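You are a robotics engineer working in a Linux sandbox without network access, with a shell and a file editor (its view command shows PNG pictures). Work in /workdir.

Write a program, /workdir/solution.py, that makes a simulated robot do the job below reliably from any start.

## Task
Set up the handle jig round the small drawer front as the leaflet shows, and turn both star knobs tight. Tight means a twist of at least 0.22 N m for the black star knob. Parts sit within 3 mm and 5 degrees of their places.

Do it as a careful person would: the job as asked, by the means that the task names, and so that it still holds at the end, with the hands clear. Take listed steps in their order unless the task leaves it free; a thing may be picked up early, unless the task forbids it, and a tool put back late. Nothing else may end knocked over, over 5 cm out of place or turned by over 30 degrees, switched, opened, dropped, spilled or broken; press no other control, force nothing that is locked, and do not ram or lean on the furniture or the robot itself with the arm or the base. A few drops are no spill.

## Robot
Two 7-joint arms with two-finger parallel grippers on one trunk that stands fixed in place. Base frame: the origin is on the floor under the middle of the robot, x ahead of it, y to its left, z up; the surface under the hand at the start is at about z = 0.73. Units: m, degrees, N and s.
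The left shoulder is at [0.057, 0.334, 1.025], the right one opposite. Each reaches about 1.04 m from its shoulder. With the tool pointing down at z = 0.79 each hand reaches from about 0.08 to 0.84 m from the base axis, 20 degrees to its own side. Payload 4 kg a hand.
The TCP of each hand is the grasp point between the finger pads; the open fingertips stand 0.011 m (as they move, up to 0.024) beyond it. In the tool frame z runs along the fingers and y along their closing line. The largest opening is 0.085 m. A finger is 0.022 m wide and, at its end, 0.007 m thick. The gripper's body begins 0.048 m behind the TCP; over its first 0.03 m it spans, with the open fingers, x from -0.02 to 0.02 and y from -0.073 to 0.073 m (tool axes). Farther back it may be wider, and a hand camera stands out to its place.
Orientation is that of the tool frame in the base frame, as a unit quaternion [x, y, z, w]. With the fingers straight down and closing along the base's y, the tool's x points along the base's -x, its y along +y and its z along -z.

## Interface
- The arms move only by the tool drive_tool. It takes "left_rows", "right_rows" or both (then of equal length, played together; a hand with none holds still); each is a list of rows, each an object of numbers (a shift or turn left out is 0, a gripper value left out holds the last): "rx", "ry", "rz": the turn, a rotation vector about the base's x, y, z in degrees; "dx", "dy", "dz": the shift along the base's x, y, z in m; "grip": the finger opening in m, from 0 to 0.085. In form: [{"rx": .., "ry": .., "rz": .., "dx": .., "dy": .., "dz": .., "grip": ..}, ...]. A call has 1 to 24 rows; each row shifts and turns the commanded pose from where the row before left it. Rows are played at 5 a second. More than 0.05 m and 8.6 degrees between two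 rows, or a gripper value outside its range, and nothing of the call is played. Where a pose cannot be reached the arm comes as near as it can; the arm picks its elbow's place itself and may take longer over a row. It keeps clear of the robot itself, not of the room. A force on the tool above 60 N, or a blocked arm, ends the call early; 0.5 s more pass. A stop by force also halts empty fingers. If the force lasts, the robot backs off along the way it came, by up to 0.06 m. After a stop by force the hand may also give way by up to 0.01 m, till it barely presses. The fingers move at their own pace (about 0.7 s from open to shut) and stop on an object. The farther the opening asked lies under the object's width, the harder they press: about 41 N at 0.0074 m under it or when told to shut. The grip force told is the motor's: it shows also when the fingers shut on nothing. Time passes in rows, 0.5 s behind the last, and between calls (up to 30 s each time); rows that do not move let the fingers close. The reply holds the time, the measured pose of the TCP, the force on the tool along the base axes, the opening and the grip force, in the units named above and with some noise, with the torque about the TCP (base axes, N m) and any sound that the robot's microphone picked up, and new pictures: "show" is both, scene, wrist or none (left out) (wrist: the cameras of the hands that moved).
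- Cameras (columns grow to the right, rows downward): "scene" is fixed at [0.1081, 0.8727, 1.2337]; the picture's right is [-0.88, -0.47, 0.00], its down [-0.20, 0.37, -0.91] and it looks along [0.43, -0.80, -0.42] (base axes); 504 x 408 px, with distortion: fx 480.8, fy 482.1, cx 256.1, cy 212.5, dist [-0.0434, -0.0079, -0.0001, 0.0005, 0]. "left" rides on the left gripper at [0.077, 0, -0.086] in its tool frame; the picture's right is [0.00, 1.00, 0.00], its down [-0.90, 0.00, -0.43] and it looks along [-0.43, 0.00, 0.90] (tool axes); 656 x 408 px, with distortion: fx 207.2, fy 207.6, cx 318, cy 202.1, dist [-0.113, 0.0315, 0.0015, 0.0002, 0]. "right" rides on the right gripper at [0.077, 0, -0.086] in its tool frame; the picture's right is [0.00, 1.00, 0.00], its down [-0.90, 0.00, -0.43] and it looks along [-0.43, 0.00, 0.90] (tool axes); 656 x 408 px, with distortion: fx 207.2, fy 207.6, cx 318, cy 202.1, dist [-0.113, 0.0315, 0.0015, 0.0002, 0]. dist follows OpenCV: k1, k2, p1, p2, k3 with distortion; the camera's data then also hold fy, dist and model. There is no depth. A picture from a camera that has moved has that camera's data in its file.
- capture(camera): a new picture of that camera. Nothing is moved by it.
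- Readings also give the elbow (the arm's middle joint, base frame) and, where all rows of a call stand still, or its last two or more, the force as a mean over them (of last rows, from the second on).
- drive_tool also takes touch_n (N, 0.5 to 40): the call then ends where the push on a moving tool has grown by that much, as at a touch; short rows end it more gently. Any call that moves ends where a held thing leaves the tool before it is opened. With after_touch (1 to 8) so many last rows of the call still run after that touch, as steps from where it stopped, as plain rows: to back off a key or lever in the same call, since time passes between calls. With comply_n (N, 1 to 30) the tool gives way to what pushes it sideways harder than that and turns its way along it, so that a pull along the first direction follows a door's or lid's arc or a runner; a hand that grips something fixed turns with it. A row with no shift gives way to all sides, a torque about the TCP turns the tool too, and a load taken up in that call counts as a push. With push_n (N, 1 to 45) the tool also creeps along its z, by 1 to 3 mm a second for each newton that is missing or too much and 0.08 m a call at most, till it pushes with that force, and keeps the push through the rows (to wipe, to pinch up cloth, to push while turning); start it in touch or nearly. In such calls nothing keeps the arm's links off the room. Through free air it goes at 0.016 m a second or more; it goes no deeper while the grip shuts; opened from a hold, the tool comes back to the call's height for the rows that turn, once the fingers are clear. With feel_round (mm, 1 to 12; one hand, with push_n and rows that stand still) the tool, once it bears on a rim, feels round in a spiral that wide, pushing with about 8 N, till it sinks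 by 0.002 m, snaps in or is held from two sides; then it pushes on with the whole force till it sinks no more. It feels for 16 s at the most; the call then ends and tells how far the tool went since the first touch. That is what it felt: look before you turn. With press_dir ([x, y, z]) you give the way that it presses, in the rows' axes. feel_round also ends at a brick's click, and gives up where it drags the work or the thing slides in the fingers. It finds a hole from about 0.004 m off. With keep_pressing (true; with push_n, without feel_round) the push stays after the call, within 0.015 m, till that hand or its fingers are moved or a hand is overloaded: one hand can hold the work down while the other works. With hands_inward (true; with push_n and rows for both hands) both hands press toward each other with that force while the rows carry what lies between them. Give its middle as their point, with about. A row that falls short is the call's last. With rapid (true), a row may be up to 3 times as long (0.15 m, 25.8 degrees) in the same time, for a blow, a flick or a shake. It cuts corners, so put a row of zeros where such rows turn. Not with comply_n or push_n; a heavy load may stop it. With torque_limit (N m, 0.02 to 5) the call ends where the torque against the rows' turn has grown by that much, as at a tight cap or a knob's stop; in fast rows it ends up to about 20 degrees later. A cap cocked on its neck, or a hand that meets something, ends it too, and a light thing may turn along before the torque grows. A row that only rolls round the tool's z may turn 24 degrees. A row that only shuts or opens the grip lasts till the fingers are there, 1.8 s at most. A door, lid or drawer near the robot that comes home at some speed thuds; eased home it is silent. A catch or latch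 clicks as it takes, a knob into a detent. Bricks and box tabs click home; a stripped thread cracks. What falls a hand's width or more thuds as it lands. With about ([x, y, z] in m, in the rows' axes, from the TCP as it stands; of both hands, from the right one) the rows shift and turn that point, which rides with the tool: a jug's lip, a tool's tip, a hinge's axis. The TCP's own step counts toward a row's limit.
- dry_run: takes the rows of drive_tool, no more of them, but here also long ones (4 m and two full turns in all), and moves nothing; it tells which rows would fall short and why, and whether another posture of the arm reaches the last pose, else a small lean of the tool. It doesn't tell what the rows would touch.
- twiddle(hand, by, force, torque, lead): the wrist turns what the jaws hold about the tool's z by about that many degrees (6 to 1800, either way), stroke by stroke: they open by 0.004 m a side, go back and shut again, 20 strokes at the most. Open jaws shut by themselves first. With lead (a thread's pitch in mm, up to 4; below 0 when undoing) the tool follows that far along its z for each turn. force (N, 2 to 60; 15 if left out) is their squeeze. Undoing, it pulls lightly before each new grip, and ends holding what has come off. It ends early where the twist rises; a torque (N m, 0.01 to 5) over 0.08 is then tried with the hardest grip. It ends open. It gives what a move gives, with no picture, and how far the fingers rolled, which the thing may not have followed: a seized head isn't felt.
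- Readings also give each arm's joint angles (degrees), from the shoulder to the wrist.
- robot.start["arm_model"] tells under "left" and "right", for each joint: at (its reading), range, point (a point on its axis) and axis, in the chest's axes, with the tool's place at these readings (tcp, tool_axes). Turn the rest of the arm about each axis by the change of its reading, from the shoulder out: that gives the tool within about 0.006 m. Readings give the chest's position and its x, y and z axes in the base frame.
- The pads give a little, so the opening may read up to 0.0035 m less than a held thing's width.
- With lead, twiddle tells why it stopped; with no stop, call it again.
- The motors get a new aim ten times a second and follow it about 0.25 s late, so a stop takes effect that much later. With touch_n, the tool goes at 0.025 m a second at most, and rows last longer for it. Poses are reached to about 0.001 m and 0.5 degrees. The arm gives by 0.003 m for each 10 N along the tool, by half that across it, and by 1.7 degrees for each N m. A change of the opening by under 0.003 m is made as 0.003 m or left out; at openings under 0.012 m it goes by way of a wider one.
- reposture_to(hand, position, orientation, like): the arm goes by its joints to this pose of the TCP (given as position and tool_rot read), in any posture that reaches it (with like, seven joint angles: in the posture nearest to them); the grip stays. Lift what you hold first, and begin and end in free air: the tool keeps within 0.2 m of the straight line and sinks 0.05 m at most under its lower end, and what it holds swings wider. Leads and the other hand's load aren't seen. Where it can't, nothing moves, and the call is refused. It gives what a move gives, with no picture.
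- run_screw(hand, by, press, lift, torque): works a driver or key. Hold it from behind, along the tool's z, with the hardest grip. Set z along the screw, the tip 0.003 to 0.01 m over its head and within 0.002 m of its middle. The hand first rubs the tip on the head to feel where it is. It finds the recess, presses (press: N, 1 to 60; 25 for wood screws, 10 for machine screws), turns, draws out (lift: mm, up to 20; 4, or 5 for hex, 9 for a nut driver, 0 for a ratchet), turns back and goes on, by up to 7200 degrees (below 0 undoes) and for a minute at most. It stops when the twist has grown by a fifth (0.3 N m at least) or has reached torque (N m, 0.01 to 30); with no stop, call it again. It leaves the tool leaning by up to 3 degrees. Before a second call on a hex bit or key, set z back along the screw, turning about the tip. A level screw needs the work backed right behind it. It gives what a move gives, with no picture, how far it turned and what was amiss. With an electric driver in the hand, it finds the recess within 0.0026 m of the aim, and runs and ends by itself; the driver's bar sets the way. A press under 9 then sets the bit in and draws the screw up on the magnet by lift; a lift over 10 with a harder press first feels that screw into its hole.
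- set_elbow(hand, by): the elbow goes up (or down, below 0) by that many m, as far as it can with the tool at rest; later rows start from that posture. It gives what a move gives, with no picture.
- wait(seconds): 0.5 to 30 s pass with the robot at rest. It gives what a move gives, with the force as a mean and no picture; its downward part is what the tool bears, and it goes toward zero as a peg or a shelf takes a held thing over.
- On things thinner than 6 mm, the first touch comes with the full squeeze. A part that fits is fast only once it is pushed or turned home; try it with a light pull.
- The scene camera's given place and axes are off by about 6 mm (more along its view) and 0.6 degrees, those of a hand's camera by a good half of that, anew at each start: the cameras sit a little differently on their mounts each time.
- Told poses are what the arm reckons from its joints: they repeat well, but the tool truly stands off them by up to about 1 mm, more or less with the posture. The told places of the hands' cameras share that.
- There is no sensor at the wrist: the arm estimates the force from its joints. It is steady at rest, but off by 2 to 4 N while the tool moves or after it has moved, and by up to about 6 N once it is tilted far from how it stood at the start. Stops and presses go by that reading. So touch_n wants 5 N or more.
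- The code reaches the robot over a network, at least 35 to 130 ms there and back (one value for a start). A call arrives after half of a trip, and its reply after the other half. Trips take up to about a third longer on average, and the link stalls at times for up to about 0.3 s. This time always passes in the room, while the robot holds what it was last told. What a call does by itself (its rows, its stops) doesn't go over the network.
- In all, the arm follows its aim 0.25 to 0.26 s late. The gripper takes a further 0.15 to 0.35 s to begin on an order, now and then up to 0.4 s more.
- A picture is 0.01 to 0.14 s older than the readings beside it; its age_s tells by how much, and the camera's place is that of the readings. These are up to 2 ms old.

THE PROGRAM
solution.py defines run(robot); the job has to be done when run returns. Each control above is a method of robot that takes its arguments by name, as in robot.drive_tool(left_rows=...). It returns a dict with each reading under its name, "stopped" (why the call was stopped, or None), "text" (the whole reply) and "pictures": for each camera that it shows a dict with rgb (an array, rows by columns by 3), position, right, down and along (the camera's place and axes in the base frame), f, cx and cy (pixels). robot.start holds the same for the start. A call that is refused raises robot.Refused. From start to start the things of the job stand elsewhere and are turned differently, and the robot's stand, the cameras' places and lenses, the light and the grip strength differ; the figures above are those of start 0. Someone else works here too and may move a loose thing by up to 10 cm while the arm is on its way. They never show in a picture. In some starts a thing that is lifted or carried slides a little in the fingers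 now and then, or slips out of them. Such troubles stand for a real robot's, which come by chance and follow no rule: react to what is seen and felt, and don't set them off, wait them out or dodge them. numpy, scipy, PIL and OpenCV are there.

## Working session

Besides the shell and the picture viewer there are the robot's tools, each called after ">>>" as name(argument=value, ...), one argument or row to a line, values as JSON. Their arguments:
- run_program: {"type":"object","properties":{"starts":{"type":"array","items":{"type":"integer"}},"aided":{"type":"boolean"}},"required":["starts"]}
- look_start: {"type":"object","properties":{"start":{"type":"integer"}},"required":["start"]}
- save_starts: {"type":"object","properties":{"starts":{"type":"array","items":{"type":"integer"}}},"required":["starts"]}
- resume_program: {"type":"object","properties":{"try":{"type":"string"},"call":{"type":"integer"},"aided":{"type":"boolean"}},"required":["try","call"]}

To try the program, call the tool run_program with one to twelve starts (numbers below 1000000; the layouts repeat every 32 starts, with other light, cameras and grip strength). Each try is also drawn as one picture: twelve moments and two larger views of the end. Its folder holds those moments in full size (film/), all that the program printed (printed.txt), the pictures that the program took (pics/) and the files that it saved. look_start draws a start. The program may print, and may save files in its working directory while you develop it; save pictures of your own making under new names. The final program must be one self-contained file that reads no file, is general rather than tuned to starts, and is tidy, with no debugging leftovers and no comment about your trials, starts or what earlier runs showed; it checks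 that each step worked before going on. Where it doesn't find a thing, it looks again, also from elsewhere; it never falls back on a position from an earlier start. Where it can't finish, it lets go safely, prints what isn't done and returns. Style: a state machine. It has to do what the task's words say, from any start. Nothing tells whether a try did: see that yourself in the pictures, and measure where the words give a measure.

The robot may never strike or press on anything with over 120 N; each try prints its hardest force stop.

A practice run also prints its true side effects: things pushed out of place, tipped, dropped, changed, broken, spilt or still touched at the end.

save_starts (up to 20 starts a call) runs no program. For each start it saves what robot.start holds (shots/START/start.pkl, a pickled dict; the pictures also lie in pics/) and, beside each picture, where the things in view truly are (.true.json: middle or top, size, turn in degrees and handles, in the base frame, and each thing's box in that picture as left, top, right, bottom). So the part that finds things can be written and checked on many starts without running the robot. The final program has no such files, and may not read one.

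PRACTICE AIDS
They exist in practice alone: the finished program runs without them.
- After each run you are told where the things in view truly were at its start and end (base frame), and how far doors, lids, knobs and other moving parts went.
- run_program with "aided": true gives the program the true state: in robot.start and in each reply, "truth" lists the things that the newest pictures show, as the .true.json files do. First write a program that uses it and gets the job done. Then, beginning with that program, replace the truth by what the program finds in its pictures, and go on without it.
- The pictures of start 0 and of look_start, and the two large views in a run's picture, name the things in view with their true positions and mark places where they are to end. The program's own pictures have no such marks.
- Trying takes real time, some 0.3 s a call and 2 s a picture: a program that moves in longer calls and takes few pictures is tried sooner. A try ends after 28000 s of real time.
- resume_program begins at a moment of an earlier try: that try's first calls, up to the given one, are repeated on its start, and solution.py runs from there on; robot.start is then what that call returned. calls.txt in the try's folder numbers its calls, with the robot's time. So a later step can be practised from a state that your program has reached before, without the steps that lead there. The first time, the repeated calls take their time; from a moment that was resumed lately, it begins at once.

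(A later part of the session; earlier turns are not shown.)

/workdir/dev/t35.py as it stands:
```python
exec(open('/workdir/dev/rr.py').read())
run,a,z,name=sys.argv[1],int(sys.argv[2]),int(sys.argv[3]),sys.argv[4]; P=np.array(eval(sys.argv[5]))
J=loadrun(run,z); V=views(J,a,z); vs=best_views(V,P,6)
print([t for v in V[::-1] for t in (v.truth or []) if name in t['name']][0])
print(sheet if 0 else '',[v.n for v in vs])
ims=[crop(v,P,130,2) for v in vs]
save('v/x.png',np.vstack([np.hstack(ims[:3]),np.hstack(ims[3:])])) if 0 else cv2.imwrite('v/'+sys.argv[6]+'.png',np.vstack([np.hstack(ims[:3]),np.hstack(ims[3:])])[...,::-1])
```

>>> run_program(
  starts=[24,25,26,27,28,29,30,31,0,2,4,7],
  aided=true,
)

```text
start 24: the program ran to its end; ended at 2758 s after 1352 calls; force stops 0; side effects: none; picture: runs/059_start24/film.png
truly, at the start (base frame, m): brass dog middle [0.483, -0.026, 0.747], turned 14.0 degrees; brass dog middle [0.422, -0.012, 0.747], turned -17.0 degrees; brass dog middle [0.539, 0.322, 0.747], turned -105.0 degrees; brass dog middle [0.835, 0.226, 0.747], turned 165.0 degrees; silver drill bush middle [0.496, 0.295, 0.741], turned -1.0 degrees; silver drill bush middle [0.731, 0.296, 0.741], turned -165.0 degrees; black drill bush middle [0.478, 0.155, 0.741], turned 7.0 degrees; small drawer front middle [0.518, -0.321, 0.739], turned -87.0 degrees; dowelled fence middle [0.603, -0.31, 0.749], turned -90.0 degrees; red guide bar middle [0.725, 0.0, 0.746], turned 99.0 degrees; spacer block middle [0.408, -0.288, 0.739], turned 79.0 degrees; thick washer middle [0.735, 0.255, 0.766], turned -90.0 degrees; spacer block middle [0.463, -0.085, 0.739], turned 33.0 degrees; thick washer middle [0.735, 0.195, 0.766], turned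 -90.0 degrees; black star knob middle [0.709, -0.234, 0.74], turned 130.0 degrees; black star knob middle [0.737, -0.335, 0.74], turned 63.0 degrees
truly, at the end (base frame, m): brass dog middle [0.628, 0.015, 0.753], turned 19.0 degrees; brass dog middle [0.629, -0.095, 0.753], turned -48.0 degrees; silver drill bush middle [0.59, 0.024, 0.785], turned -16.0 degrees; silver drill bush middle [0.591, -0.104, 0.785], turned 160.0 degrees; black drill bush middle [0.59, -0.04, 0.785], turned 0.0 degrees; small drawer front middle [0.59, -0.04, 0.763], turned -90.0 degrees; dowelled fence middle [0.551, -0.04, 0.756], turned -90.0 degrees; red guide bar middle [0.59, -0.04, 0.779], turned 90.0 degrees; spacer block middle [0.591, 0.084, 0.763], turned 0.0 degrees; spacer block middle [0.59, -0.164, 0.763], turned 0.0 degrees; thick washer middle [0.59, -0.165, 0.786], turned -159.0 degrees; black star knob middle [0.59, 0.085, 0.799], turned 158.0 degrees; black star knob middle [0.59, -0.165, 0.799], turned 150.0 degrees; brass knob middle [0.51, 0.385, 0.753], turned 90.0 degrees; dark drawer middle [0.53, 0.453, 0.774], turned -90.0 degrees; brass knob middle [0.56, 0.385, 0.753], turned 90.0 degrees
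[105] Things round the brass dog are not where they were.
[290] The fence was not held as it should be.
[405] The fence was not held as it should be.
[534] The drawer front was not held as it should be.
[728] The black bush was not held as it should be.
[856] The silver bush was not held as it should be.
[1002] The washer was not held as it should be.
[1153] The star knob was not held as it should be.
[1352] The jig is set up and both knobs are tight.
1352 calls, 470 pics, 2142s

start 25: the program ran to its end; ended at 2592 s after 1276 calls; force stops 0; side effects: none; picture: runs/059_start25/film.png
truly, at the start (base frame, m): brass dog middle [0.748, 0.182, 0.747], turned 170.0 degrees; brass dog middle [0.469, 0.283, 0.747], turned 83.0 degrees; brass dog middle [0.34, 0.326, 0.747], turned -148.0 degrees; brass dog middle [0.733, 0.349, 0.747], turned 130.0 degrees; silver drill bush middle [0.438, 0.102, 0.741], turned -146.0 degrees; silver drill bush middle [0.604, 0.352, 0.741], turned 37.0 degrees; black drill bush middle [0.486, 0.05, 0.741], turned 129.0 degrees; small drawer front middle [0.372, -0.245, 0.739], turned 68.0 degrees; dowelled fence middle [0.641, -0.389, 0.746], turned 32.0 degrees; red guide bar middle [0.725, 0.01, 0.746], turned -90.0 degrees; spacer block middle [0.471, -0.031, 0.739], turned 112.0 degrees; thick washer middle [0.735, 0.305, 0.766], turned -90.0 degrees; spacer block middle [0.666, -0.213, 0.739], turned -136.0 degrees; thick washer middle [0.735, 0.245, 0.766], turned -90.0 degrees; black star knob middle [0.742, -0.188, 0.74], turned 83.0 degrees; black star knob middle [0.729, -0.247, 0.74], turned -6.0 degrees
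truly, at the end (base frame, m): brass dog middle [0.629, -0.045, 0.753], turned 149.0 degrees; brass dog middle [0.629, 0.065, 0.753], turned 68.0 degrees; silver drill bush middle [0.591, 0.074, 0.785], turned -152.0 degrees; silver drill bush middle [0.591, -0.054, 0.785], turned -39.0 degrees; black drill bush middle [0.591, 0.01, 0.785], turned 123.0 degrees; small drawer front middle [0.59, 0.01, 0.763], turned 89.0 degrees; dowelled fence middle [0.551, 0.01, 0.756], turned 90.0 degrees; red guide bar middle [0.59, 0.01, 0.779], turned -90.0 degrees; spacer block middle [0.591, 0.135, 0.763], turned -180.0 degrees; thick washer middle [0.59, -0.115, 0.786], turned -126.0 degrees; spacer block middle [0.59, -0.115, 0.763], turned -90.0 degrees; black star knob middle [0.59, -0.115, 0.799], turned 154.0 degrees; black star knob middle [0.59, 0.135, 0.799], turned 79.0 degrees; brass knob middle [0.51, 0.435, 0.753], turned 90.0 degrees; dark drawer middle [0.53, 0.503, 0.774], turned -90.0 degrees; brass knob middle [0.56, 0.435, 0.753], turned 90.0 degrees
[136] The brass dog was not held as it should be.
[322] The fence was not held as it should be.
[451] The drawer front was not held as it should be.
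[605] The spacer block was not held as it should be.
[748] The guide bar was not held as it should be.
[900] The silver bush was not held as it should be.
[1077] The star knob was not held as it should be.
[1276] The jig is set up and both knobs are tight.
1276 calls, 430 pics, 1838s

start 26: the program ran to its end; ended at 1732 s after 771 calls; force stops 0; side effects: none; picture: runs/059_start26/film.png
truly, at the start (base frame, m): brass dog middle [0.433, 0.156, 0.747], turned 115.0 degrees; brass dog middle [0.522, 0.42, 0.747], turned 26.0 degrees; brass dog middle [0.626, 0.226, 0.747], turned -123.0 degrees; brass dog middle [0.452, 0.113, 0.747], turned -5.0 degrees; silver drill bush middle [0.605, 0.418, 0.741], turned 52.0 degrees; silver drill bush middle [0.804, 0.338, 0.741], turned 62.0 degrees; black drill bush middle [0.722, 0.409, 0.741], turned -68.0 degrees; small drawer front middle [0.509, -0.227, 0.739], turned -76.0 degrees; dowelled fence middle [0.402, -0.044, 0.746], turned -72.0 degrees; red guide bar middle [0.725, 0.06, 0.746], turned -90.0 degrees; spacer block middle [0.772, -0.335, 0.739], turned -115.0 degrees; thick washer middle [0.735, 0.355, 0.766], turned -90.0 degrees; spacer block middle [0.702, -0.225, 0.739], turned 34.0 degrees; thick washer middle [0.735, 0.295, 0.766], turned -90.0 degrees; black star knob middle [0.683, -0.145, 0.74], turned 60.0 degrees; black star knob middle [0.799, -0.271, 0.74], turned 101.0 degrees
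truly, at the end (base frame, m): brass dog middle [0.629, 0.115, 0.753], turned 115.0 degrees; brass dog middle [0.629, 0.005, 0.753], turned -22.0 degrees; silver drill bush middle [0.591, 0.123, 0.785], turned 25.0 degrees; silver drill bush middle [0.591, -0.004, 0.785], turned 25.0 degrees; black drill bush middle [0.591, 0.06, 0.785], turned -95.0 degrees; small drawer front middle [0.59, 0.059, 0.763], turned -90.0 degrees; dowelled fence middle [0.551, 0.06, 0.756], turned -90.0 degrees; red guide bar middle [0.591, 0.06, 0.779], turned -90.0 degrees; spacer block middle [0.591, 0.185, 0.763], turned -90.0 degrees; thick washer middle [0.59, -0.065, 0.786], turned -136.0 degrees; spacer block middle [0.59, -0.064, 0.763], turned -1.0 degrees; black star knob middle [0.59, -0.065, 0.799], turned 5.0 degrees; black star knob middle [0.59, 0.185, 0.799], turned 152.0 degrees; brass knob middle [0.51, 0.485, 0.753], turned 90.0 degrees; dark drawer middle [0.53, 0.553, 0.774], turned -90.0 degrees; brass knob middle [0.56, 0.485, 0.753], turned 90.0 degrees
[105] Things round the brass dog are not where they were.
[349] The spacer block was not held as it should be.
[611] The star knob was not held as it should be.
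[771] The jig is set up and both knobs are tight.
771 calls, 257 pics, 1064s

start 27: the program ran to its end; ended at 3150 s after 1536 calls; force stops 0; side effects: none; picture: runs/059_start27/film.png
truly, at the start (base frame, m): brass dog middle [0.421, 0.213, 0.747], turned 75.0 degrees; brass dog middle [0.471, 0.269, 0.747], turned -33.0 degrees; brass dog middle [0.663, 0.26, 0.747], turned 55.0 degrees; brass dog middle [0.886, 0.301, 0.747], turned 33.0 degrees; silver drill bush middle [0.445, 0.119, 0.741], turned 110.0 degrees; silver drill bush middle [0.441, 0.312, 0.741], turned -88.0 degrees; black drill bush middle [0.693, 0.437, 0.741], turned 95.0 degrees; small drawer front middle [0.369, -0.186, 0.739], turned -107.0 degrees; dowelled fence middle [0.641, -0.34, 0.746], turned 139.0 degrees; red guide bar middle [0.725, 0.06, 0.746], turned -90.0 degrees; spacer block middle [0.459, 0.02, 0.739], turned -61.0 degrees; thick washer middle [0.735, 0.355, 0.766], turned -90.0 degrees; spacer block middle [0.735, -0.342, 0.739], turned -93.0 degrees; thick washer middle [0.735, 0.295, 0.766], turned -90.0 degrees; black star knob middle [0.751, -0.169, 0.74], turned -12.0 degrees; black star knob middle [0.763, -0.262, 0.74], turned -123.0 degrees
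truly, at the end (base frame, m): brass dog middle [0.629, 0.115, 0.753], turned 57.0 degrees; brass dog middle [0.629, 0.005, 0.753], turned -25.0 degrees; silver drill bush middle [0.591, 0.124, 0.785], turned 119.0 degrees; silver drill bush middle [0.59, -0.004, 0.785], turned -118.0 degrees; black drill bush middle [0.591, 0.061, 0.785], turned -31.0 degrees; small drawer front middle [0.59, 0.059, 0.763], turned -89.0 degrees; dowelled fence middle [0.551, 0.06, 0.756], turned 90.0 degrees; red guide bar middle [0.591, 0.06, 0.779], turned 90.0 degrees; spacer block middle [0.591, -0.065, 0.763], turned -89.0 degrees; thick washer middle [0.589, -0.065, 0.786], turned -133.0 degrees; spacer block middle [0.591, 0.186, 0.763], turned -90.0 degrees; black star knob middle [0.59, 0.185, 0.799], turned 12.0 degrees; black star knob middle [0.59, -0.065, 0.799], turned -136.0 degrees; brass knob middle [0.51, 0.485, 0.753], turned 90.0 degrees; dark drawer middle [0.53, 0.553, 0.774], turned -90.0 degrees; brass knob middle [0.56, 0.485, 0.753], turned 90.0 degrees
[116] The brass dog was not held as it should be.
[221] Things round the brass dog are not where they were.
[365] The brass dog was not held as it should be.
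[535] The fence was not held as it should be.
[673] The drawer front was not held as it should be.
[848] The guide bar was not held as it should be.
[954] The guide bar could not be taken as it lay.
[1120] The silver bush was not held as it should be.
[1339] The star knob was not held as it should be.
[1536] The jig is set up and both knobs are tight.
1536 calls, 513 pics, 2427s

start 28: the program ran to its end; ended at 2582 s after 1247 calls; force stops 0; side effects: none; picture: runs/059_start28/film.png
truly, at the start (base frame, m): brass dog middle [0.683, 0.29, 0.747], turned 11.0 degrees; brass dog middle [0.407, 0.096, 0.747], turned -64.0 degrees; brass dog middle [0.445, -0.057, 0.747], turned -87.0 degrees; brass dog middle [0.436, -0.114, 0.747], turned -25.0 degrees; silver drill bush middle [0.472, 0.265, 0.741], turned 105.0 degrees; silver drill bush middle [0.466, 0.057, 0.741], turned -161.0 degrees; black drill bush middle [0.753, 0.345, 0.741], turned -161.0 degrees; small drawer front middle [0.397, -0.271, 0.739], turned -35.0 degrees; dowelled fence middle [0.603, -0.31, 0.749], turned -90.0 degrees; red guide bar middle [0.725, -0.04, 0.746], turned -90.0 degrees; spacer block middle [0.754, -0.371, 0.739], turned -6.0 degrees; thick washer middle [0.735, 0.255, 0.766], turned -90.0 degrees; spacer block middle [0.676, -0.355, 0.739], turned 177.0 degrees; thick washer middle [0.735, 0.195, 0.766], turned -90.0 degrees; black star knob middle [0.759, -0.244, 0.74], turned -123.0 degrees; black star knob middle [0.846, -0.327, 0.74], turned 84.0 degrees
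truly, at the end (base frame, m): brass dog middle [0.629, 0.015, 0.753], turned -81.0 degrees; brass dog middle [0.629, -0.095, 0.753], turned -32.0 degrees; silver drill bush middle [0.59, -0.105, 0.785], turned 83.0 degrees; silver drill bush middle [0.591, 0.023, 0.785], turned -174.0 degrees; black drill bush middle [0.591, -0.041, 0.785], turned 152.0 degrees; small drawer front middle [0.589, -0.039, 0.763], turned -90.0 degrees; dowelled fence middle [0.551, -0.04, 0.756], turned -90.0 degrees; red guide bar middle [0.59, -0.041, 0.779], turned -90.0 degrees; spacer block middle [0.59, 0.085, 0.763], turned -180.0 degrees; spacer block middle [0.59, -0.164, 0.763], turned -180.0 degrees; thick washer middle [0.59, -0.165, 0.786], turned -121.0 degrees; black star knob middle [0.59, -0.165, 0.799], turned -65.0 degrees; black star knob middle [0.59, 0.085, 0.799], turned 81.0 degrees; brass knob middle [0.51, 0.385, 0.753], turned 90.0 degrees; dark drawer middle [0.53, 0.453, 0.774], turned -90.0 degrees; brass knob middle [0.56, 0.385, 0.753], turned 90.0 degrees
[119] The brass dog was not held as it should be.
[240] Things round the brass dog are not where they were.
[459] The spacer block was not held as it should be.
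[609] The guide bar was not held as it should be.
[763] The silver bush was not held as it should be.
[894] The black bush was not held as it should be.
[1092] The star knob was not held as it should be.
[1247] The jig is set up and both knobs are tight.
1247 calls, 426 pics, 1859s

start 29: the program ran to its end; ended at 2024 s after 923 calls; force stops 0; side effects: none; picture: runs/059_start29/film.png
truly, at the start (base frame, m): brass dog middle [0.351, 0.17, 0.747], turned -62.0 degrees; brass dog middle [0.672, 0.395, 0.747], turned -122.0 degrees; brass dog middle [0.677, 0.227, 0.747], turned -5.0 degrees; brass dog middle [0.459, 0.112, 0.747], turned 97.0 degrees; silver drill bush middle [0.795, 0.362, 0.741], turned -110.0 degrees; silver drill bush middle [0.461, 0.388, 0.741], turned 159.0 degrees; black drill bush middle [0.577, 0.403, 0.741], turned 168.0 degrees; small drawer front middle [0.541, -0.192, 0.739], turned -89.0 degrees; dowelled fence middle [0.677, -0.2, 0.746], turned 77.0 degrees; red guide bar middle [0.725, 0.06, 0.746], turned -90.0 degrees; spacer block middle [0.432, -0.008, 0.739], turned -45.0 degrees; thick washer middle [0.735, 0.355, 0.766], turned -90.0 degrees; spacer block middle [0.407, -0.198, 0.739], turned 152.0 degrees; thick washer middle [0.735, 0.295, 0.766], turned -90.0 degrees; black star knob middle [0.766, -0.176, 0.74], turned -175.0 degrees; black star knob middle [0.751, -0.269, 0.74], turned -119.0 degrees
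truly, at the end (base frame, m): brass dog middle [0.629, 0.115, 0.753], turned -18.0 degrees; brass dog middle [0.629, 0.005, 0.753], turned 68.0 degrees; silver drill bush middle [0.591, -0.004, 0.785], turned -140.0 degrees; silver drill bush middle [0.591, 0.123, 0.785], turned 135.0 degrees; black drill bush middle [0.59, 0.06, 0.785], turned 3.0 degrees; small drawer front middle [0.59, 0.06, 0.763], turned -90.0 degrees; dowelled fence middle [0.551, 0.06, 0.756], turned 90.0 degrees; red guide bar middle [0.59, 0.059, 0.779], turned -90.0 degrees; spacer block middle [0.59, -0.064, 0.763], turned -90.0 degrees; spacer block middle [0.589, 0.184, 0.763], turned 0.0 degrees; thick washer middle [0.59, -0.065, 0.786], turned -120.0 degrees; black star knob middle [0.59, 0.185, 0.799], turned -61.0 degrees; black star knob middle [0.59, -0.065, 0.799], turned -134.0 degrees; brass knob middle [0.51, 0.485, 0.753], turned 90.0 degrees; dark drawer middle [0.53, 0.553, 0.774], turned -90.0 degrees; brass knob middle [0.56, 0.485, 0.753], turned 90.0 degrees
[117] The brass dog was not held as it should be.
[359] The spacer block was not held as it should be.
[528] The silver bush was not held as it should be.
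[660] The black bush was not held as it should be.
[923] The jig is set up and both knobs are tight.
923 calls, 299 pics, 1597s

start 30: the program ran to its end; ended at 2044 s after 914 calls; force stops 0; side effects: none; picture: runs/059_start30/film.png
truly, at the start (base frame, m): brass dog middle [0.51, 0.228, 0.747], turned 3.0 degrees; brass dog middle [0.504, 0.178, 0.747], turned 64.0 degrees; brass dog middle [0.461, 0.104, 0.747], turned -76.0 degrees; brass dog middle [0.787, 0.156, 0.747], turned -96.0 degrees; silver drill bush middle [0.457, 0.338, 0.741], turned -116.0 degrees; silver drill bush middle [0.496, 0.431, 0.741], turned -123.0 degrees; black drill bush middle [0.482, 0.276, 0.741], turned -167.0 degrees; small drawer front middle [0.538, -0.207, 0.739], turned -85.0 degrees; dowelled fence middle [0.422, -0.14, 0.746], turned 69.0 degrees; red guide bar middle [0.725, 0.06, 0.746], turned -90.0 degrees; spacer block middle [0.462, 0.031, 0.739], turned -20.0 degrees; thick washer middle [0.735, 0.355, 0.766], turned -90.0 degrees; spacer block middle [0.691, -0.347, 0.739], turned 28.0 degrees; thick washer middle [0.735, 0.295, 0.766], turned -90.0 degrees; black star knob middle [0.683, -0.223, 0.74], turned 60.0 degrees; black star knob middle [0.784, -0.263, 0.74], turned -162.0 degrees
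truly, at the end (base frame, m): brass dog middle [0.629, 0.115, 0.753], turned -62.0 degrees; brass dog middle [0.629, 0.005, 0.753], turned -101.0 degrees; silver drill bush middle [0.591, 0.124, 0.785], turned -119.0 degrees; silver drill bush middle [0.591, -0.003, 0.785], turned -169.0 degrees; black drill bush middle [0.591, 0.061, 0.785], turned 167.0 degrees; small drawer front middle [0.59, 0.06, 0.763], turned -90.0 degrees; dowelled fence middle [0.551, 0.06, 0.756], turned 90.0 degrees; red guide bar middle [0.591, 0.061, 0.779], turned -90.0 degrees; spacer block middle [0.591, 0.184, 0.763], turned 90.0 degrees; thick washer middle [0.59, -0.064, 0.786], turned -128.0 degrees; spacer block middle [0.589, -0.066, 0.763], turned 0.0 degrees; black star knob middle [0.59, -0.065, 0.799], turned -136.0 degrees; black star knob middle [0.59, 0.185, 0.799], turned -65.0 degrees; brass knob middle [0.51, 0.485, 0.753], turned 90.0 degrees; dark drawer middle [0.53, 0.553, 0.774], turned -90.0 degrees; brass knob middle [0.56, 0.485, 0.753], turned 90.0 degrees
[132] The brass dog was not held as it should be.
[365] The spacer block was not held as it should be.
[536] The silver bush was not held as it should be.
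[740] The star knob was not held as it should be.
[914] The jig is set up and both knobs are tight.
914 calls, 299 pics, 1804s

start 31: the program ran to its end; ended at 2727 s after 1302 calls; force stops 0; side effects: none; picture: runs/059_start31/film.png
truly, at the start (base frame, m): brass dog middle [0.692, 0.29, 0.747], turned 10.0 degrees; brass dog middle [0.465, 0.062, 0.747], turned -117.0 degrees; brass dog middle [0.808, 0.295, 0.747], turned 123.0 degrees; brass dog middle [0.617, 0.33, 0.747], turned -21.0 degrees; silver drill bush middle [0.481, 0.287, 0.741], turned 83.0 degrees; silver drill bush middle [0.647, 0.127, 0.741], turned 162.0 degrees; black drill bush middle [0.467, -0.046, 0.74], turned 86.0 degrees; small drawer front middle [0.541, -0.36, 0.739], turned -83.0 degrees; dowelled fence middle [0.654, -0.256, 0.746], turned 68.0 degrees; red guide bar middle [0.725, -0.04, 0.746], turned -90.0 degrees; spacer block middle [0.416, -0.148, 0.739], turned -165.0 degrees; thick washer middle [0.735, 0.255, 0.766], turned -90.0 degrees; spacer block middle [0.881, -0.297, 0.739], turned 16.0 degrees; thick washer middle [0.735, 0.195, 0.766], turned -90.0 degrees; black star knob middle [0.726, -0.252, 0.74], turned 85.0 degrees; black star knob middle [0.747, -0.355, 0.74], turned 120.0 degrees
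truly, at the end (base frame, m): brass dog middle [0.629, 0.015, 0.753], turned -136.0 degrees; brass dog middle [0.629, -0.094, 0.753], turned 83.0 degrees; silver drill bush middle [0.591, 0.025, 0.785], turned 53.0 degrees; silver drill bush middle [0.59, -0.103, 0.785], turned 148.0 degrees; black drill bush middle [0.59, -0.04, 0.785], turned -112.0 degrees; small drawer front middle [0.591, -0.04, 0.763], turned -90.0 degrees; dowelled fence middle [0.551, -0.039, 0.756], turned -90.0 degrees; red guide bar middle [0.59, -0.039, 0.779], turned -90.0 degrees; spacer block middle [0.59, -0.164, 0.763], turned -180.0 degrees; spacer block middle [0.59, 0.086, 0.763], turned 90.0 degrees; black star knob middle [0.59, 0.085, 0.799], turned 4.0 degrees; black star knob middle [0.59, -0.165, 0.799], turned 82.0 degrees; brass knob middle [0.51, 0.385, 0.753], turned 90.0 degrees; dark drawer middle [0.53, 0.453, 0.774], turned -90.0 degrees; brass knob middle [0.56, 0.385, 0.753], turned 90.0 degrees; pale drawer middle [0.62, 0.453, 0.774], turned -90.0 degrees
[153] The brass dog was not held as it should be.
[308] The fence was not held as it should be.
[525] The guide bar was not held as it should be.
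[641] The black bush was not held as it should be.
[746] The guide bar could not be taken as it lay.
[972] The washer was not held as it should be.
[1110] The star knob was not held as it should be.
[1302] The jig is set up and both knobs are tight.
1302 calls, 426 pics, 1852s

start 0: the program ran to its end; ended at 2217 s after 1054 calls; force stops 0; side effects: none; picture: runs/059_start0/film.png
truly, at the start (base frame, m): brass dog middle [0.433, 0.217, 0.747], turned 97.0 degrees; brass dog middle [0.355, 0.353, 0.747], turned -34.0 degrees; brass dog middle [0.746, 0.406, 0.747], turned -141.0 degrees; brass dog middle [0.434, 0.057, 0.747], turned -116.0 degrees; silver drill bush middle [0.456, 0.318, 0.741], turned 78.0 degrees; silver drill bush middle [0.455, 0.179, 0.741], turned 7.0 degrees; black drill bush middle [0.431, 0.27, 0.741], turned -174.0 degrees; small drawer front middle [0.46, -0.165, 0.739], turned -166.0 degrees; dowelled fence middle [0.603, -0.21, 0.749], turned -90.0 degrees; red guide bar middle [0.725, 0.06, 0.746], turned -90.0 degrees; spacer block middle [0.806, -0.317, 0.739], turned 66.0 degrees; thick washer middle [0.735, 0.355, 0.766], turned -90.0 degrees; spacer block middle [0.751, -0.136, 0.739], turned -57.0 degrees; thick washer middle [0.735, 0.295, 0.766], turned -90.0 degrees; black star knob middle [0.681, -0.138, 0.74], turned 97.0 degrees; black star knob middle [0.802, -0.254, 0.74], turned 76.0 degrees
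truly, at the end (base frame, m): brass dog middle [0.629, 0.115, 0.753], turned -174.0 degrees; brass dog middle [0.628, 0.005, 0.753], turned -130.0 degrees; silver drill bush middle [0.59, -0.005, 0.785], turned 51.0 degrees; silver drill bush middle [0.591, 0.123, 0.785], turned 3.0 degrees; black drill bush middle [0.591, 0.06, 0.785], turned 167.0 degrees; small drawer front middle [0.59, 0.06, 0.763], turned -90.0 degrees; dowelled fence middle [0.551, 0.061, 0.756], turned 90.0 degrees; red guide bar middle [0.59, 0.06, 0.779], turned -90.0 degrees; spacer block middle [0.591, -0.066, 0.763], turned 0.0 degrees; thick washer middle [0.59, 0.185, 0.786], turned -115.0 degrees; spacer block middle [0.591, 0.185, 0.763], turned 0.0 degrees; thick washer middle [0.589, -0.065, 0.786], turned -119.0 degrees; black star knob middle [0.59, 0.185, 0.799], turned 6.0 degrees; black star knob middle [0.59, -0.065, 0.799], turned 8.0 degrees; brass knob middle [0.51, 0.485, 0.753], turned 90.0 degrees; dark drawer middle [0.53, 0.553, 0.774], turned -90.0 degrees
[150] The brass dog was not held as it should be.
[306] The fence was not held as it should be.
[532] The silver bush was not held as it should be.
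[696] The washer was not held as it should be.
[852] The star knob was not held as it should be.
[1054] The jig is set up and both knobs are tight.
1054 calls, 341 pics, 1835s

start 2: the program ran to its end; ended at 2272 s after 1075 calls; force stops 0; side effects: none; picture: runs/059_start2/film.png
truly, at the start (base frame, m): brass dog middle [0.497, 0.141, 0.747], turned 173.0 degrees; brass dog middle [0.481, 0.205, 0.747], turned 127.0 degrees; brass dog middle [0.39, 0.366, 0.747], turned 91.0 degrees; brass dog middle [0.388, 0.258, 0.747], turned 1.0 degrees; silver drill bush middle [0.792, 0.353, 0.741], turned 143.0 degrees; silver drill bush middle [0.673, 0.133, 0.741], turned 146.0 degrees; black drill bush middle [0.539, 0.223, 0.741], turned 17.0 degrees; small drawer front middle [0.523, -0.26, 0.739], turned -83.0 degrees; dowelled fence middle [0.422, -0.106, 0.746], turned 151.0 degrees; red guide bar middle [0.725, 0.06, 0.746], turned -90.0 degrees; spacer block middle [0.43, 0.098, 0.739], turned 128.0 degrees; thick washer middle [0.735, 0.355, 0.766], turned -90.0 degrees; spacer block middle [0.755, -0.313, 0.739], turned 1.0 degrees; thick washer middle [0.735, 0.295, 0.766], turned -90.0 degrees; black star knob middle [0.669, -0.169, 0.74], turned 102.0 degrees; black star knob middle [0.817, -0.221, 0.74], turned -138.0 degrees
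truly, at the end (base frame, m): brass dog middle [0.629, 0.005, 0.753], turned 163.0 degrees; brass dog middle [0.629, 0.115, 0.753], turned 78.0 degrees; silver drill bush middle [0.591, 0.124, 0.785], turned 118.0 degrees; silver drill bush middle [0.591, -0.004, 0.785], turned 129.0 degrees; black drill bush middle [0.59, 0.06, 0.785], turned -118.0 degrees; small drawer front middle [0.59, 0.059, 0.763], turned -90.0 degrees; dowelled fence middle [0.551, 0.061, 0.756], turned 90.0 degrees; red guide bar middle [0.591, 0.06, 0.779], turned -90.0 degrees; spacer block middle [0.591, 0.184, 0.763], turned 180.0 degrees; thick washer middle [0.591, -0.064, 0.786], turned -145.0 degrees; spacer block middle [0.59, -0.066, 0.763], turned 0.0 degrees; black star knob middle [0.59, 0.185, 0.799], turned 156.0 degrees; black star knob middle [0.59, -0.065, 0.799], turned -150.0 degrees; brass knob middle [0.51, 0.485, 0.753], turned 90.0 degrees; dark drawer middle [0.53, 0.553, 0.774], turned -90.0 degrees; brass knob middle [0.56, 0.485, 0.753], turned 90.0 degrees
[113] The brass dog was not held as it should be.
[322] The fence was not held as it should be.
[515] The guide bar was not held as it should be.
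[723] The washer was not held as it should be.
[875] The star knob was not held as it should be.
[1075] The jig is set up and both knobs are tight.
1075 calls, 343 pics, 1548s

start 4: the program ran to its end; ended at 2214 s after 1034 calls; force stops 0; side effects: none; picture: runs/059_start4/film.png
truly, at the start (base frame, m): brass dog middle [0.421, 0.076, 0.747], turned 138.0 degrees; brass dog middle [0.621, 0.19, 0.747], turned 75.0 degrees; brass dog middle [0.325, 0.116, 0.747], turned 58.0 degrees; brass dog middle [0.835, 0.275, 0.747], turned -165.0 degrees; silver drill bush middle [0.516, 0.19, 0.741], turned 61.0 degrees; silver drill bush middle [0.487, 0.131, 0.74], turned -89.0 degrees; black drill bush middle [0.688, 0.209, 0.741], turned -73.0 degrees; small drawer front middle [0.421, -0.145, 0.739], turned -63.0 degrees; dowelled fence middle [0.679, -0.264, 0.746], turned 90.0 degrees; red guide bar middle [0.73, 0.011, 0.746], turned -91.0 degrees; spacer block middle [0.817, -0.356, 0.739], turned -3.0 degrees; thick washer middle [0.735, 0.305, 0.766], turned -90.0 degrees; spacer block middle [0.73, -0.344, 0.739], turned -172.0 degrees; thick washer middle [0.735, 0.245, 0.766], turned -90.0 degrees; black star knob middle [0.731, -0.176, 0.74], turned -152.0 degrees; black star knob middle [0.759, -0.255, 0.74], turned 112.0 degrees
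truly, at the end (base frame, m): brass dog middle [0.628, 0.065, 0.753], turned 151.0 degrees; brass dog middle [0.629, -0.045, 0.753], turned 65.0 degrees; silver drill bush middle [0.591, 0.073, 0.785], turned 50.0 degrees; silver drill bush middle [0.591, -0.055, 0.785], turned 102.0 degrees; black drill bush middle [0.591, 0.009, 0.785], turned -91.0 degrees; small drawer front middle [0.59, 0.009, 0.763], turned -90.0 degrees; dowelled fence middle [0.551, 0.01, 0.756], turned 90.0 degrees; red guide bar middle [0.591, 0.009, 0.779], turned -90.0 degrees; spacer block middle [0.591, 0.136, 0.763], turned 90.0 degrees; thick washer middle [0.59, -0.116, 0.786], turned -134.0 degrees; spacer block middle [0.59, -0.114, 0.763], turned 180.0 degrees; black star knob middle [0.59, -0.115, 0.799], turned -138.0 degrees; black star knob middle [0.59, 0.135, 0.799], turned 152.0 degrees; dark drawer middle [0.53, 0.503, 0.774], turned -90.0 degrees; brass knob middle [0.61, 0.435, 0.753], turned 90.0 degrees; pale drawer middle [0.62, 0.503, 0.774], turned -90.0 degrees
[124] Things round the brass dog are not where they were.
[264] The brass dog was not held as it should be.
[456] The spacer block was not held as it should be.
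[632] The silver bush was not held as it should be.
[825] The washer was not held as it should be.
[1034] The jig is set up and both knobs are tight.
1034 calls, 348 pics, 1630s

start 7: the program ran to its end; ended at 3769 s after 1914 calls; force stops 0; side effects: none; picture: runs/059_start7/film.png
truly, at the start (base frame, m): brass dog middle [0.712, 0.142, 0.747], turned 178.0 degrees; brass dog middle [0.455, 0.332, 0.747], turned 32.0 degrees; brass dog middle [0.383, 0.103, 0.747], turned -86.0 degrees; brass dog middle [0.712, 0.297, 0.747], turned -24.0 degrees; silver drill bush middle [0.652, 0.141, 0.741], turned -13.0 degrees; silver drill bush middle [0.491, 0.09, 0.741], turned 97.0 degrees; black drill bush middle [0.427, 0.231, 0.741], turned 170.0 degrees; small drawer front middle [0.529, -0.288, 0.739], turned -87.0 degrees; dowelled fence middle [0.603, -0.31, 0.749], turned -90.0 degrees; red guide bar middle [0.724, -0.038, 0.746], turned -86.0 degrees; spacer block middle [0.339, -0.254, 0.739], turned 131.0 degrees; thick washer middle [0.735, 0.255, 0.766], turned -90.0 degrees; spacer block middle [0.751, -0.361, 0.739], turned -151.0 degrees; thick washer middle [0.735, 0.195, 0.766], turned -90.0 degrees; black star knob middle [0.703, -0.26, 0.74], turned 80.0 degrees; black star knob middle [0.829, -0.313, 0.74], turned 142.0 degrees
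truly, at the end (base frame, m): brass dog middle [0.59, -0.136, 0.753], turned 69.0 degrees; brass dog middle [0.59, 0.056, 0.753], turned 36.0 degrees; brass dog middle [0.629, 0.015, 0.753], turned -82.0 degrees; brass dog middle [0.629, -0.095, 0.753], turned -80.0 degrees; silver drill bush middle [0.652, 0.141, 0.741], turned -13.0 degrees; silver drill bush middle [0.491, 0.09, 0.741], turned 97.0 degrees; black drill bush middle [0.427, 0.231, 0.741], turned 170.0 degrees; small drawer front middle [0.422, -0.044, 0.739], turned -39.0 degrees; dowelled fence middle [0.563, -0.351, 0.745], turned -91.0 degrees; red guide bar middle [0.724, -0.038, 0.746], turned -86.0 degrees; spacer block middle [0.339, -0.254, 0.739], turned 131.0 degrees; thick washer middle [0.735, 0.255, 0.766], turned -90.0 degrees; spacer block middle [0.751, -0.361, 0.739], turned -151.0 degrees; thick washer middle [0.735, 0.195, 0.766], turned -90.0 degrees; black star knob middle [0.703, -0.26, 0.74], turned 80.0 degrees; black star knob middle [0.829, -0.313, 0.74], turned 142.0 degrees
[115] The brass dog was not held as it should be.
[220] Things round the brass dog are not where they were.
[407] The fence was not held as it should be.
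[518] The fingers did not close on the drawer front.
[622] The fence could not be taken as it lay.
[725] The fence could not be taken as it lay.
[831] The fence could not be taken as it lay.
[942] The fingers did not close on the drawer front.
[1044] The fence could not be taken as it lay.
[1151] The fence could not be taken as it lay.
[1261] The fence could not be taken as it lay.
[1367] The fence could not be taken as it lay.
[1472] The fence could not be taken as it lay.
[1579] The fence could not be taken as it lay.
[1695] The drawer front was not held as it should be.
[1804] The fingers met something above the fence.
[1914] The fingers met something above the fence.
1914 calls, 727 pics, 3434s
```

```bash
cd /workdir && grep -n "INJ\|!!\|     fence\|     drawer front\|plan [lr]\|== choose" runs/059_start7/log.txt | awk -F: '$1>480' | cut -c1-190 | head -70; python dev/t35.py 059_start7 408 510 "fence" "[0.565,-0.33,0.745]" f7
```

```text
483:== choose @353 1268s
484:   plan left brass dog cost 1.45 pick [710.8 303.9 775.2] [-0.  -0.  96.5] open 20/36 goal [ 589.  -135.4  753.4] [95.1  0.1  0.1] slot True drop 0.0
491:   plan left brass dog cost 1.05 pick [711.1 298.3 775.5] [ 7.5  0.  90.4] open 20/36 goal [627.5 -94.4 753.3] [35.1  0.1 -0.1] slot True drop 0.0
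518:== choose @370 1285s
519:   plan left brass dog cost 2.37 pick [777.  137.  775.6] [  3.6 -14.6  13.8] open 20/36 goal [ 589.2 -134.9  753.2] [66.8  0.2  0. ] slot True drop 0.0
526:   plan left brass dog cost 2.34 pick [784.2 139.  775.5] [  1.5 -14.9   5.7] open 20/36 goal [ 589.2 -134.9  753.2] [-113.2   -0.2    0. ] slot True drop 0.0
555:== choose @389 1304s
556:   plan right fence cost 0.21 pick [ 602.9 -309.8  776.1] [ -0.   -0.  -89.8] open 20/36 goal [550.9 -39.6 756.9] [ 0.   0.1 -0.2] slot True drop 0.0
567:   plan right fence cost 0.20 pick [ 602.7 -310.6  776.1] [ -0.  -0. -90.] open 20/36 goal [550.9 -39.6 756.9] [ 0.   0.1 -0.2] slot True drop 0.0
580:!! INJECTED fence [ 577.  -175.2  850.2]
587:!! The fence was not held as it should be.
696:     fence stand 1.00 [ 601.3 -310.1  738.5] [-0. -0. -0.]
698:     fence 0.70 [ 567.5 -270.2  745.5] [-177.1   -0.  -180. ]
708:     drawer front 0.64 [ 527.3 -288.4  739. ] [ 3. -0. -0.]
709:== choose @510 1522s
710:   plan right drawer front cost 10.81 pick [ 524.6 -288.6  764.3] [  0.4  -8.  -87. ] open 56/72 goal [ 400. -102.  739.] [40.  0.  0.] slot False drop 0.0
717:   plan right drawer front cost 7.79 pick [ 524.6 -288.6  764.7] [  0.4  -8.  -87.1] open 56/72 goal [ 400. -102.  739.] [40.  0.  0.] slot False drop 0.0
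725:!! The fingers did not close on the drawer front.
830:     fence stand 1.00 [ 603.8 -310.6  738.7] [-0.9 -0.  -0. ]
841:     drawer front 0.64 [ 538.5 -285.9  739. ] [-0.  0. -0.]
842:     fence 0.58 [ 576.7 -269.7  745.5] [-179.9    0.  -180. ]
843:== choose @617 1740s
844:   plan right fence cost 7.62 pick [ 576.7 -269.7  784.8] [  0.  -0. -30.] open 0/0 goal [ 607.  -287.2  745.5] [-179.9    0.  -180. ] slot False drop 0.0
852:!! The fence could not be taken as it lay.
956:     fence stand 1.00 [ 603.8 -310.6  738.7] [-0.9 -0.  -0. ]
958:     fence 0.61 [ 576.7 -270.   745.5] [-179.9    0.  -180. ]
968:     drawer front 0.63 [ 538.6 -286.1  739. ] [ 0.1 -0.  -0. ]
969:== choose @720 1895s
970:   plan right fence cost 7.67 pick [ 576.7 -270.   784.8] [  0.  -0. -60.] open 0/0 goal [ 594.2 -300.3  745.5] [-179.9    0.  -180. ] slot False drop 0.0
978:!! The fence could not be taken as it lay.
1085:     fence stand 1.00 [ 603.8 -310.6  738.7] [-0.9 -0.  -0. ]
1087:     fence 0.61 [ 576.6 -269.7  745.5] [-179.8    0.  -180. ]
1097:     drawer front 0.64 [ 538.6 -285.9  739. ] [ 0.1 -0.  -0. ]
1098:== choose @826 2015s
1099:   plan right fence cost 7.88 pick [ 576.6 -269.7  784.8] [   0.   -0. -120.] open 0/0 goal [ 559.1 -300.   745.5] [-179.8    0.  -180. ] slot False drop 0.0
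1107:!! The fence could not be taken as it lay.
1216:     fence stand 1.00 [ 603.8 -310.6  738.7] [-0.9 -0.  -0. ]
1218:     fence 0.70 [ 561.6 -295.9  745.5] [ 179.1   -0.  -180. ]
1228:     drawer front 0.70 [ 521.8 -294.3  739. ] [178.   0.   0.]
1229:== choose @934 2135s
1230:   plan right drawer front cost 12.92 pick [ 519.  -294.2  764.3] [ -0.3  -8.  -92. ] open 56/72 goal [ 400. -102.  739.] [20.  0.  0.] slot False drop 0.0
1237:   plan right drawer front cost 9.88 pick [ 519.1 -294.1  764.6] [ -0.3  -8.  -92.1] open 56/72 goal [ 400. -102.  739.] [20.  0.  0.] slot False drop 0.0
1245:!! The fingers did not close on the drawer front.
1348:     fence stand 1.00 [ 604.6 -310.2  738.7] [-0. -0. -0.]
1359:     drawer front 0.65 [ 538.7 -295.   739. ] [-179.9    0.     0. ]
1360:     fence 0.60 [ 576.7 -296.1  745.5] [-179.7    0.  -180. ]
1361:== choose @1039 2309s
1362:   plan right fence cost 7.43 pick [ 576.7 -296.1  784.8] [   0.   -0. -150.] open 0/0 goal [ 607.  -278.6  745.5] [-179.7    0.  -180. ] slot False drop 0.0
1370:!! The fence could not be taken as it lay.
1478:     fence stand 1.00 [ 604.6 -310.2  738.7] [-0. -0. -0.]
1480:     fence 0.61 [ 576.7 -296.2  745.5] [-179.8    0.  -180. ]
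1490:     drawer front 0.67 [ 538.7 -294.9  739. ] [ 0.1 -0.  -0. ]
1491:== choose @1146 2425s
1492:   plan right fence cost 7.43 pick [ 576.7 -296.2  784.8] [  0.  -0. 180.] open 0/0 goal [ 611.7 -296.2  745.5] [-179.8    0.  -180. ] slot False drop 0.0
1500:!! The fence could not be taken as it lay.
1611:     fence stand 1.00 [ 604.6 -310.2  738.7] [-0. -0. -0.]
1622:     drawer front 0.66 [ 538.5 -294.9  739. ] [-179.9   -0.    -0. ]
1623:     fence 0.57 [ 576.7 -296.1  746.4] [-179.7    2.  -179.6]
1624:== choose @1256 2606s
1625:   plan right fence cost 7.67 pick [ 576.7 -296.1  786.1] [  0.  -0. -90.] open 0/0 goal [ 576.7 -331.1  746.4] [-179.7    2.  -179.6] slot False drop 0.0
1633:!! The fence could not be taken as it lay.
1740:     fence stand 1.00 [ 604.6 -310.2  738.7] [-0. -0. -0.]
1751:     drawer front 0.68 [ 538.4 -295.1  739. ] [-179.9   -0.     0. ]
1752:     fence 0.60 [ 576.6 -323.3  745.5] [-180.    0. -180.]
1753:== choose @1362 2784s
1754:   plan right fence cost 7.43 pick [ 576.6 -323.3  784.8] [  0.  -0. 150.] open 0/0 goal [ 606.9 -340.8  745.5] [-180.    0. -180.] slot False drop 0.0
1762:!! The fence could not be taken as it lay.
1868:     fence stand 1.00 [ 604.6 -310.2  738.7] [-0. -0. -0.]
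1870:     fence 0.60 [ 576.9 -323.2  745.5] [-180.    0. -180.]
1880:     drawer front 0.67 [ 538.5 -295.   739. ] [ 0.1  0.  -0. ]
{'name': 'dowelled fence', 'centre': [0.568, -0.27, 0.745], 'size': [0.14, 0.02, 0.031], 'yaw': -87.0, 'tilt': 180, 'foot_top_z': [0.73, 0.761]}
 [468, 457, 446, 454, 466, 496]
```

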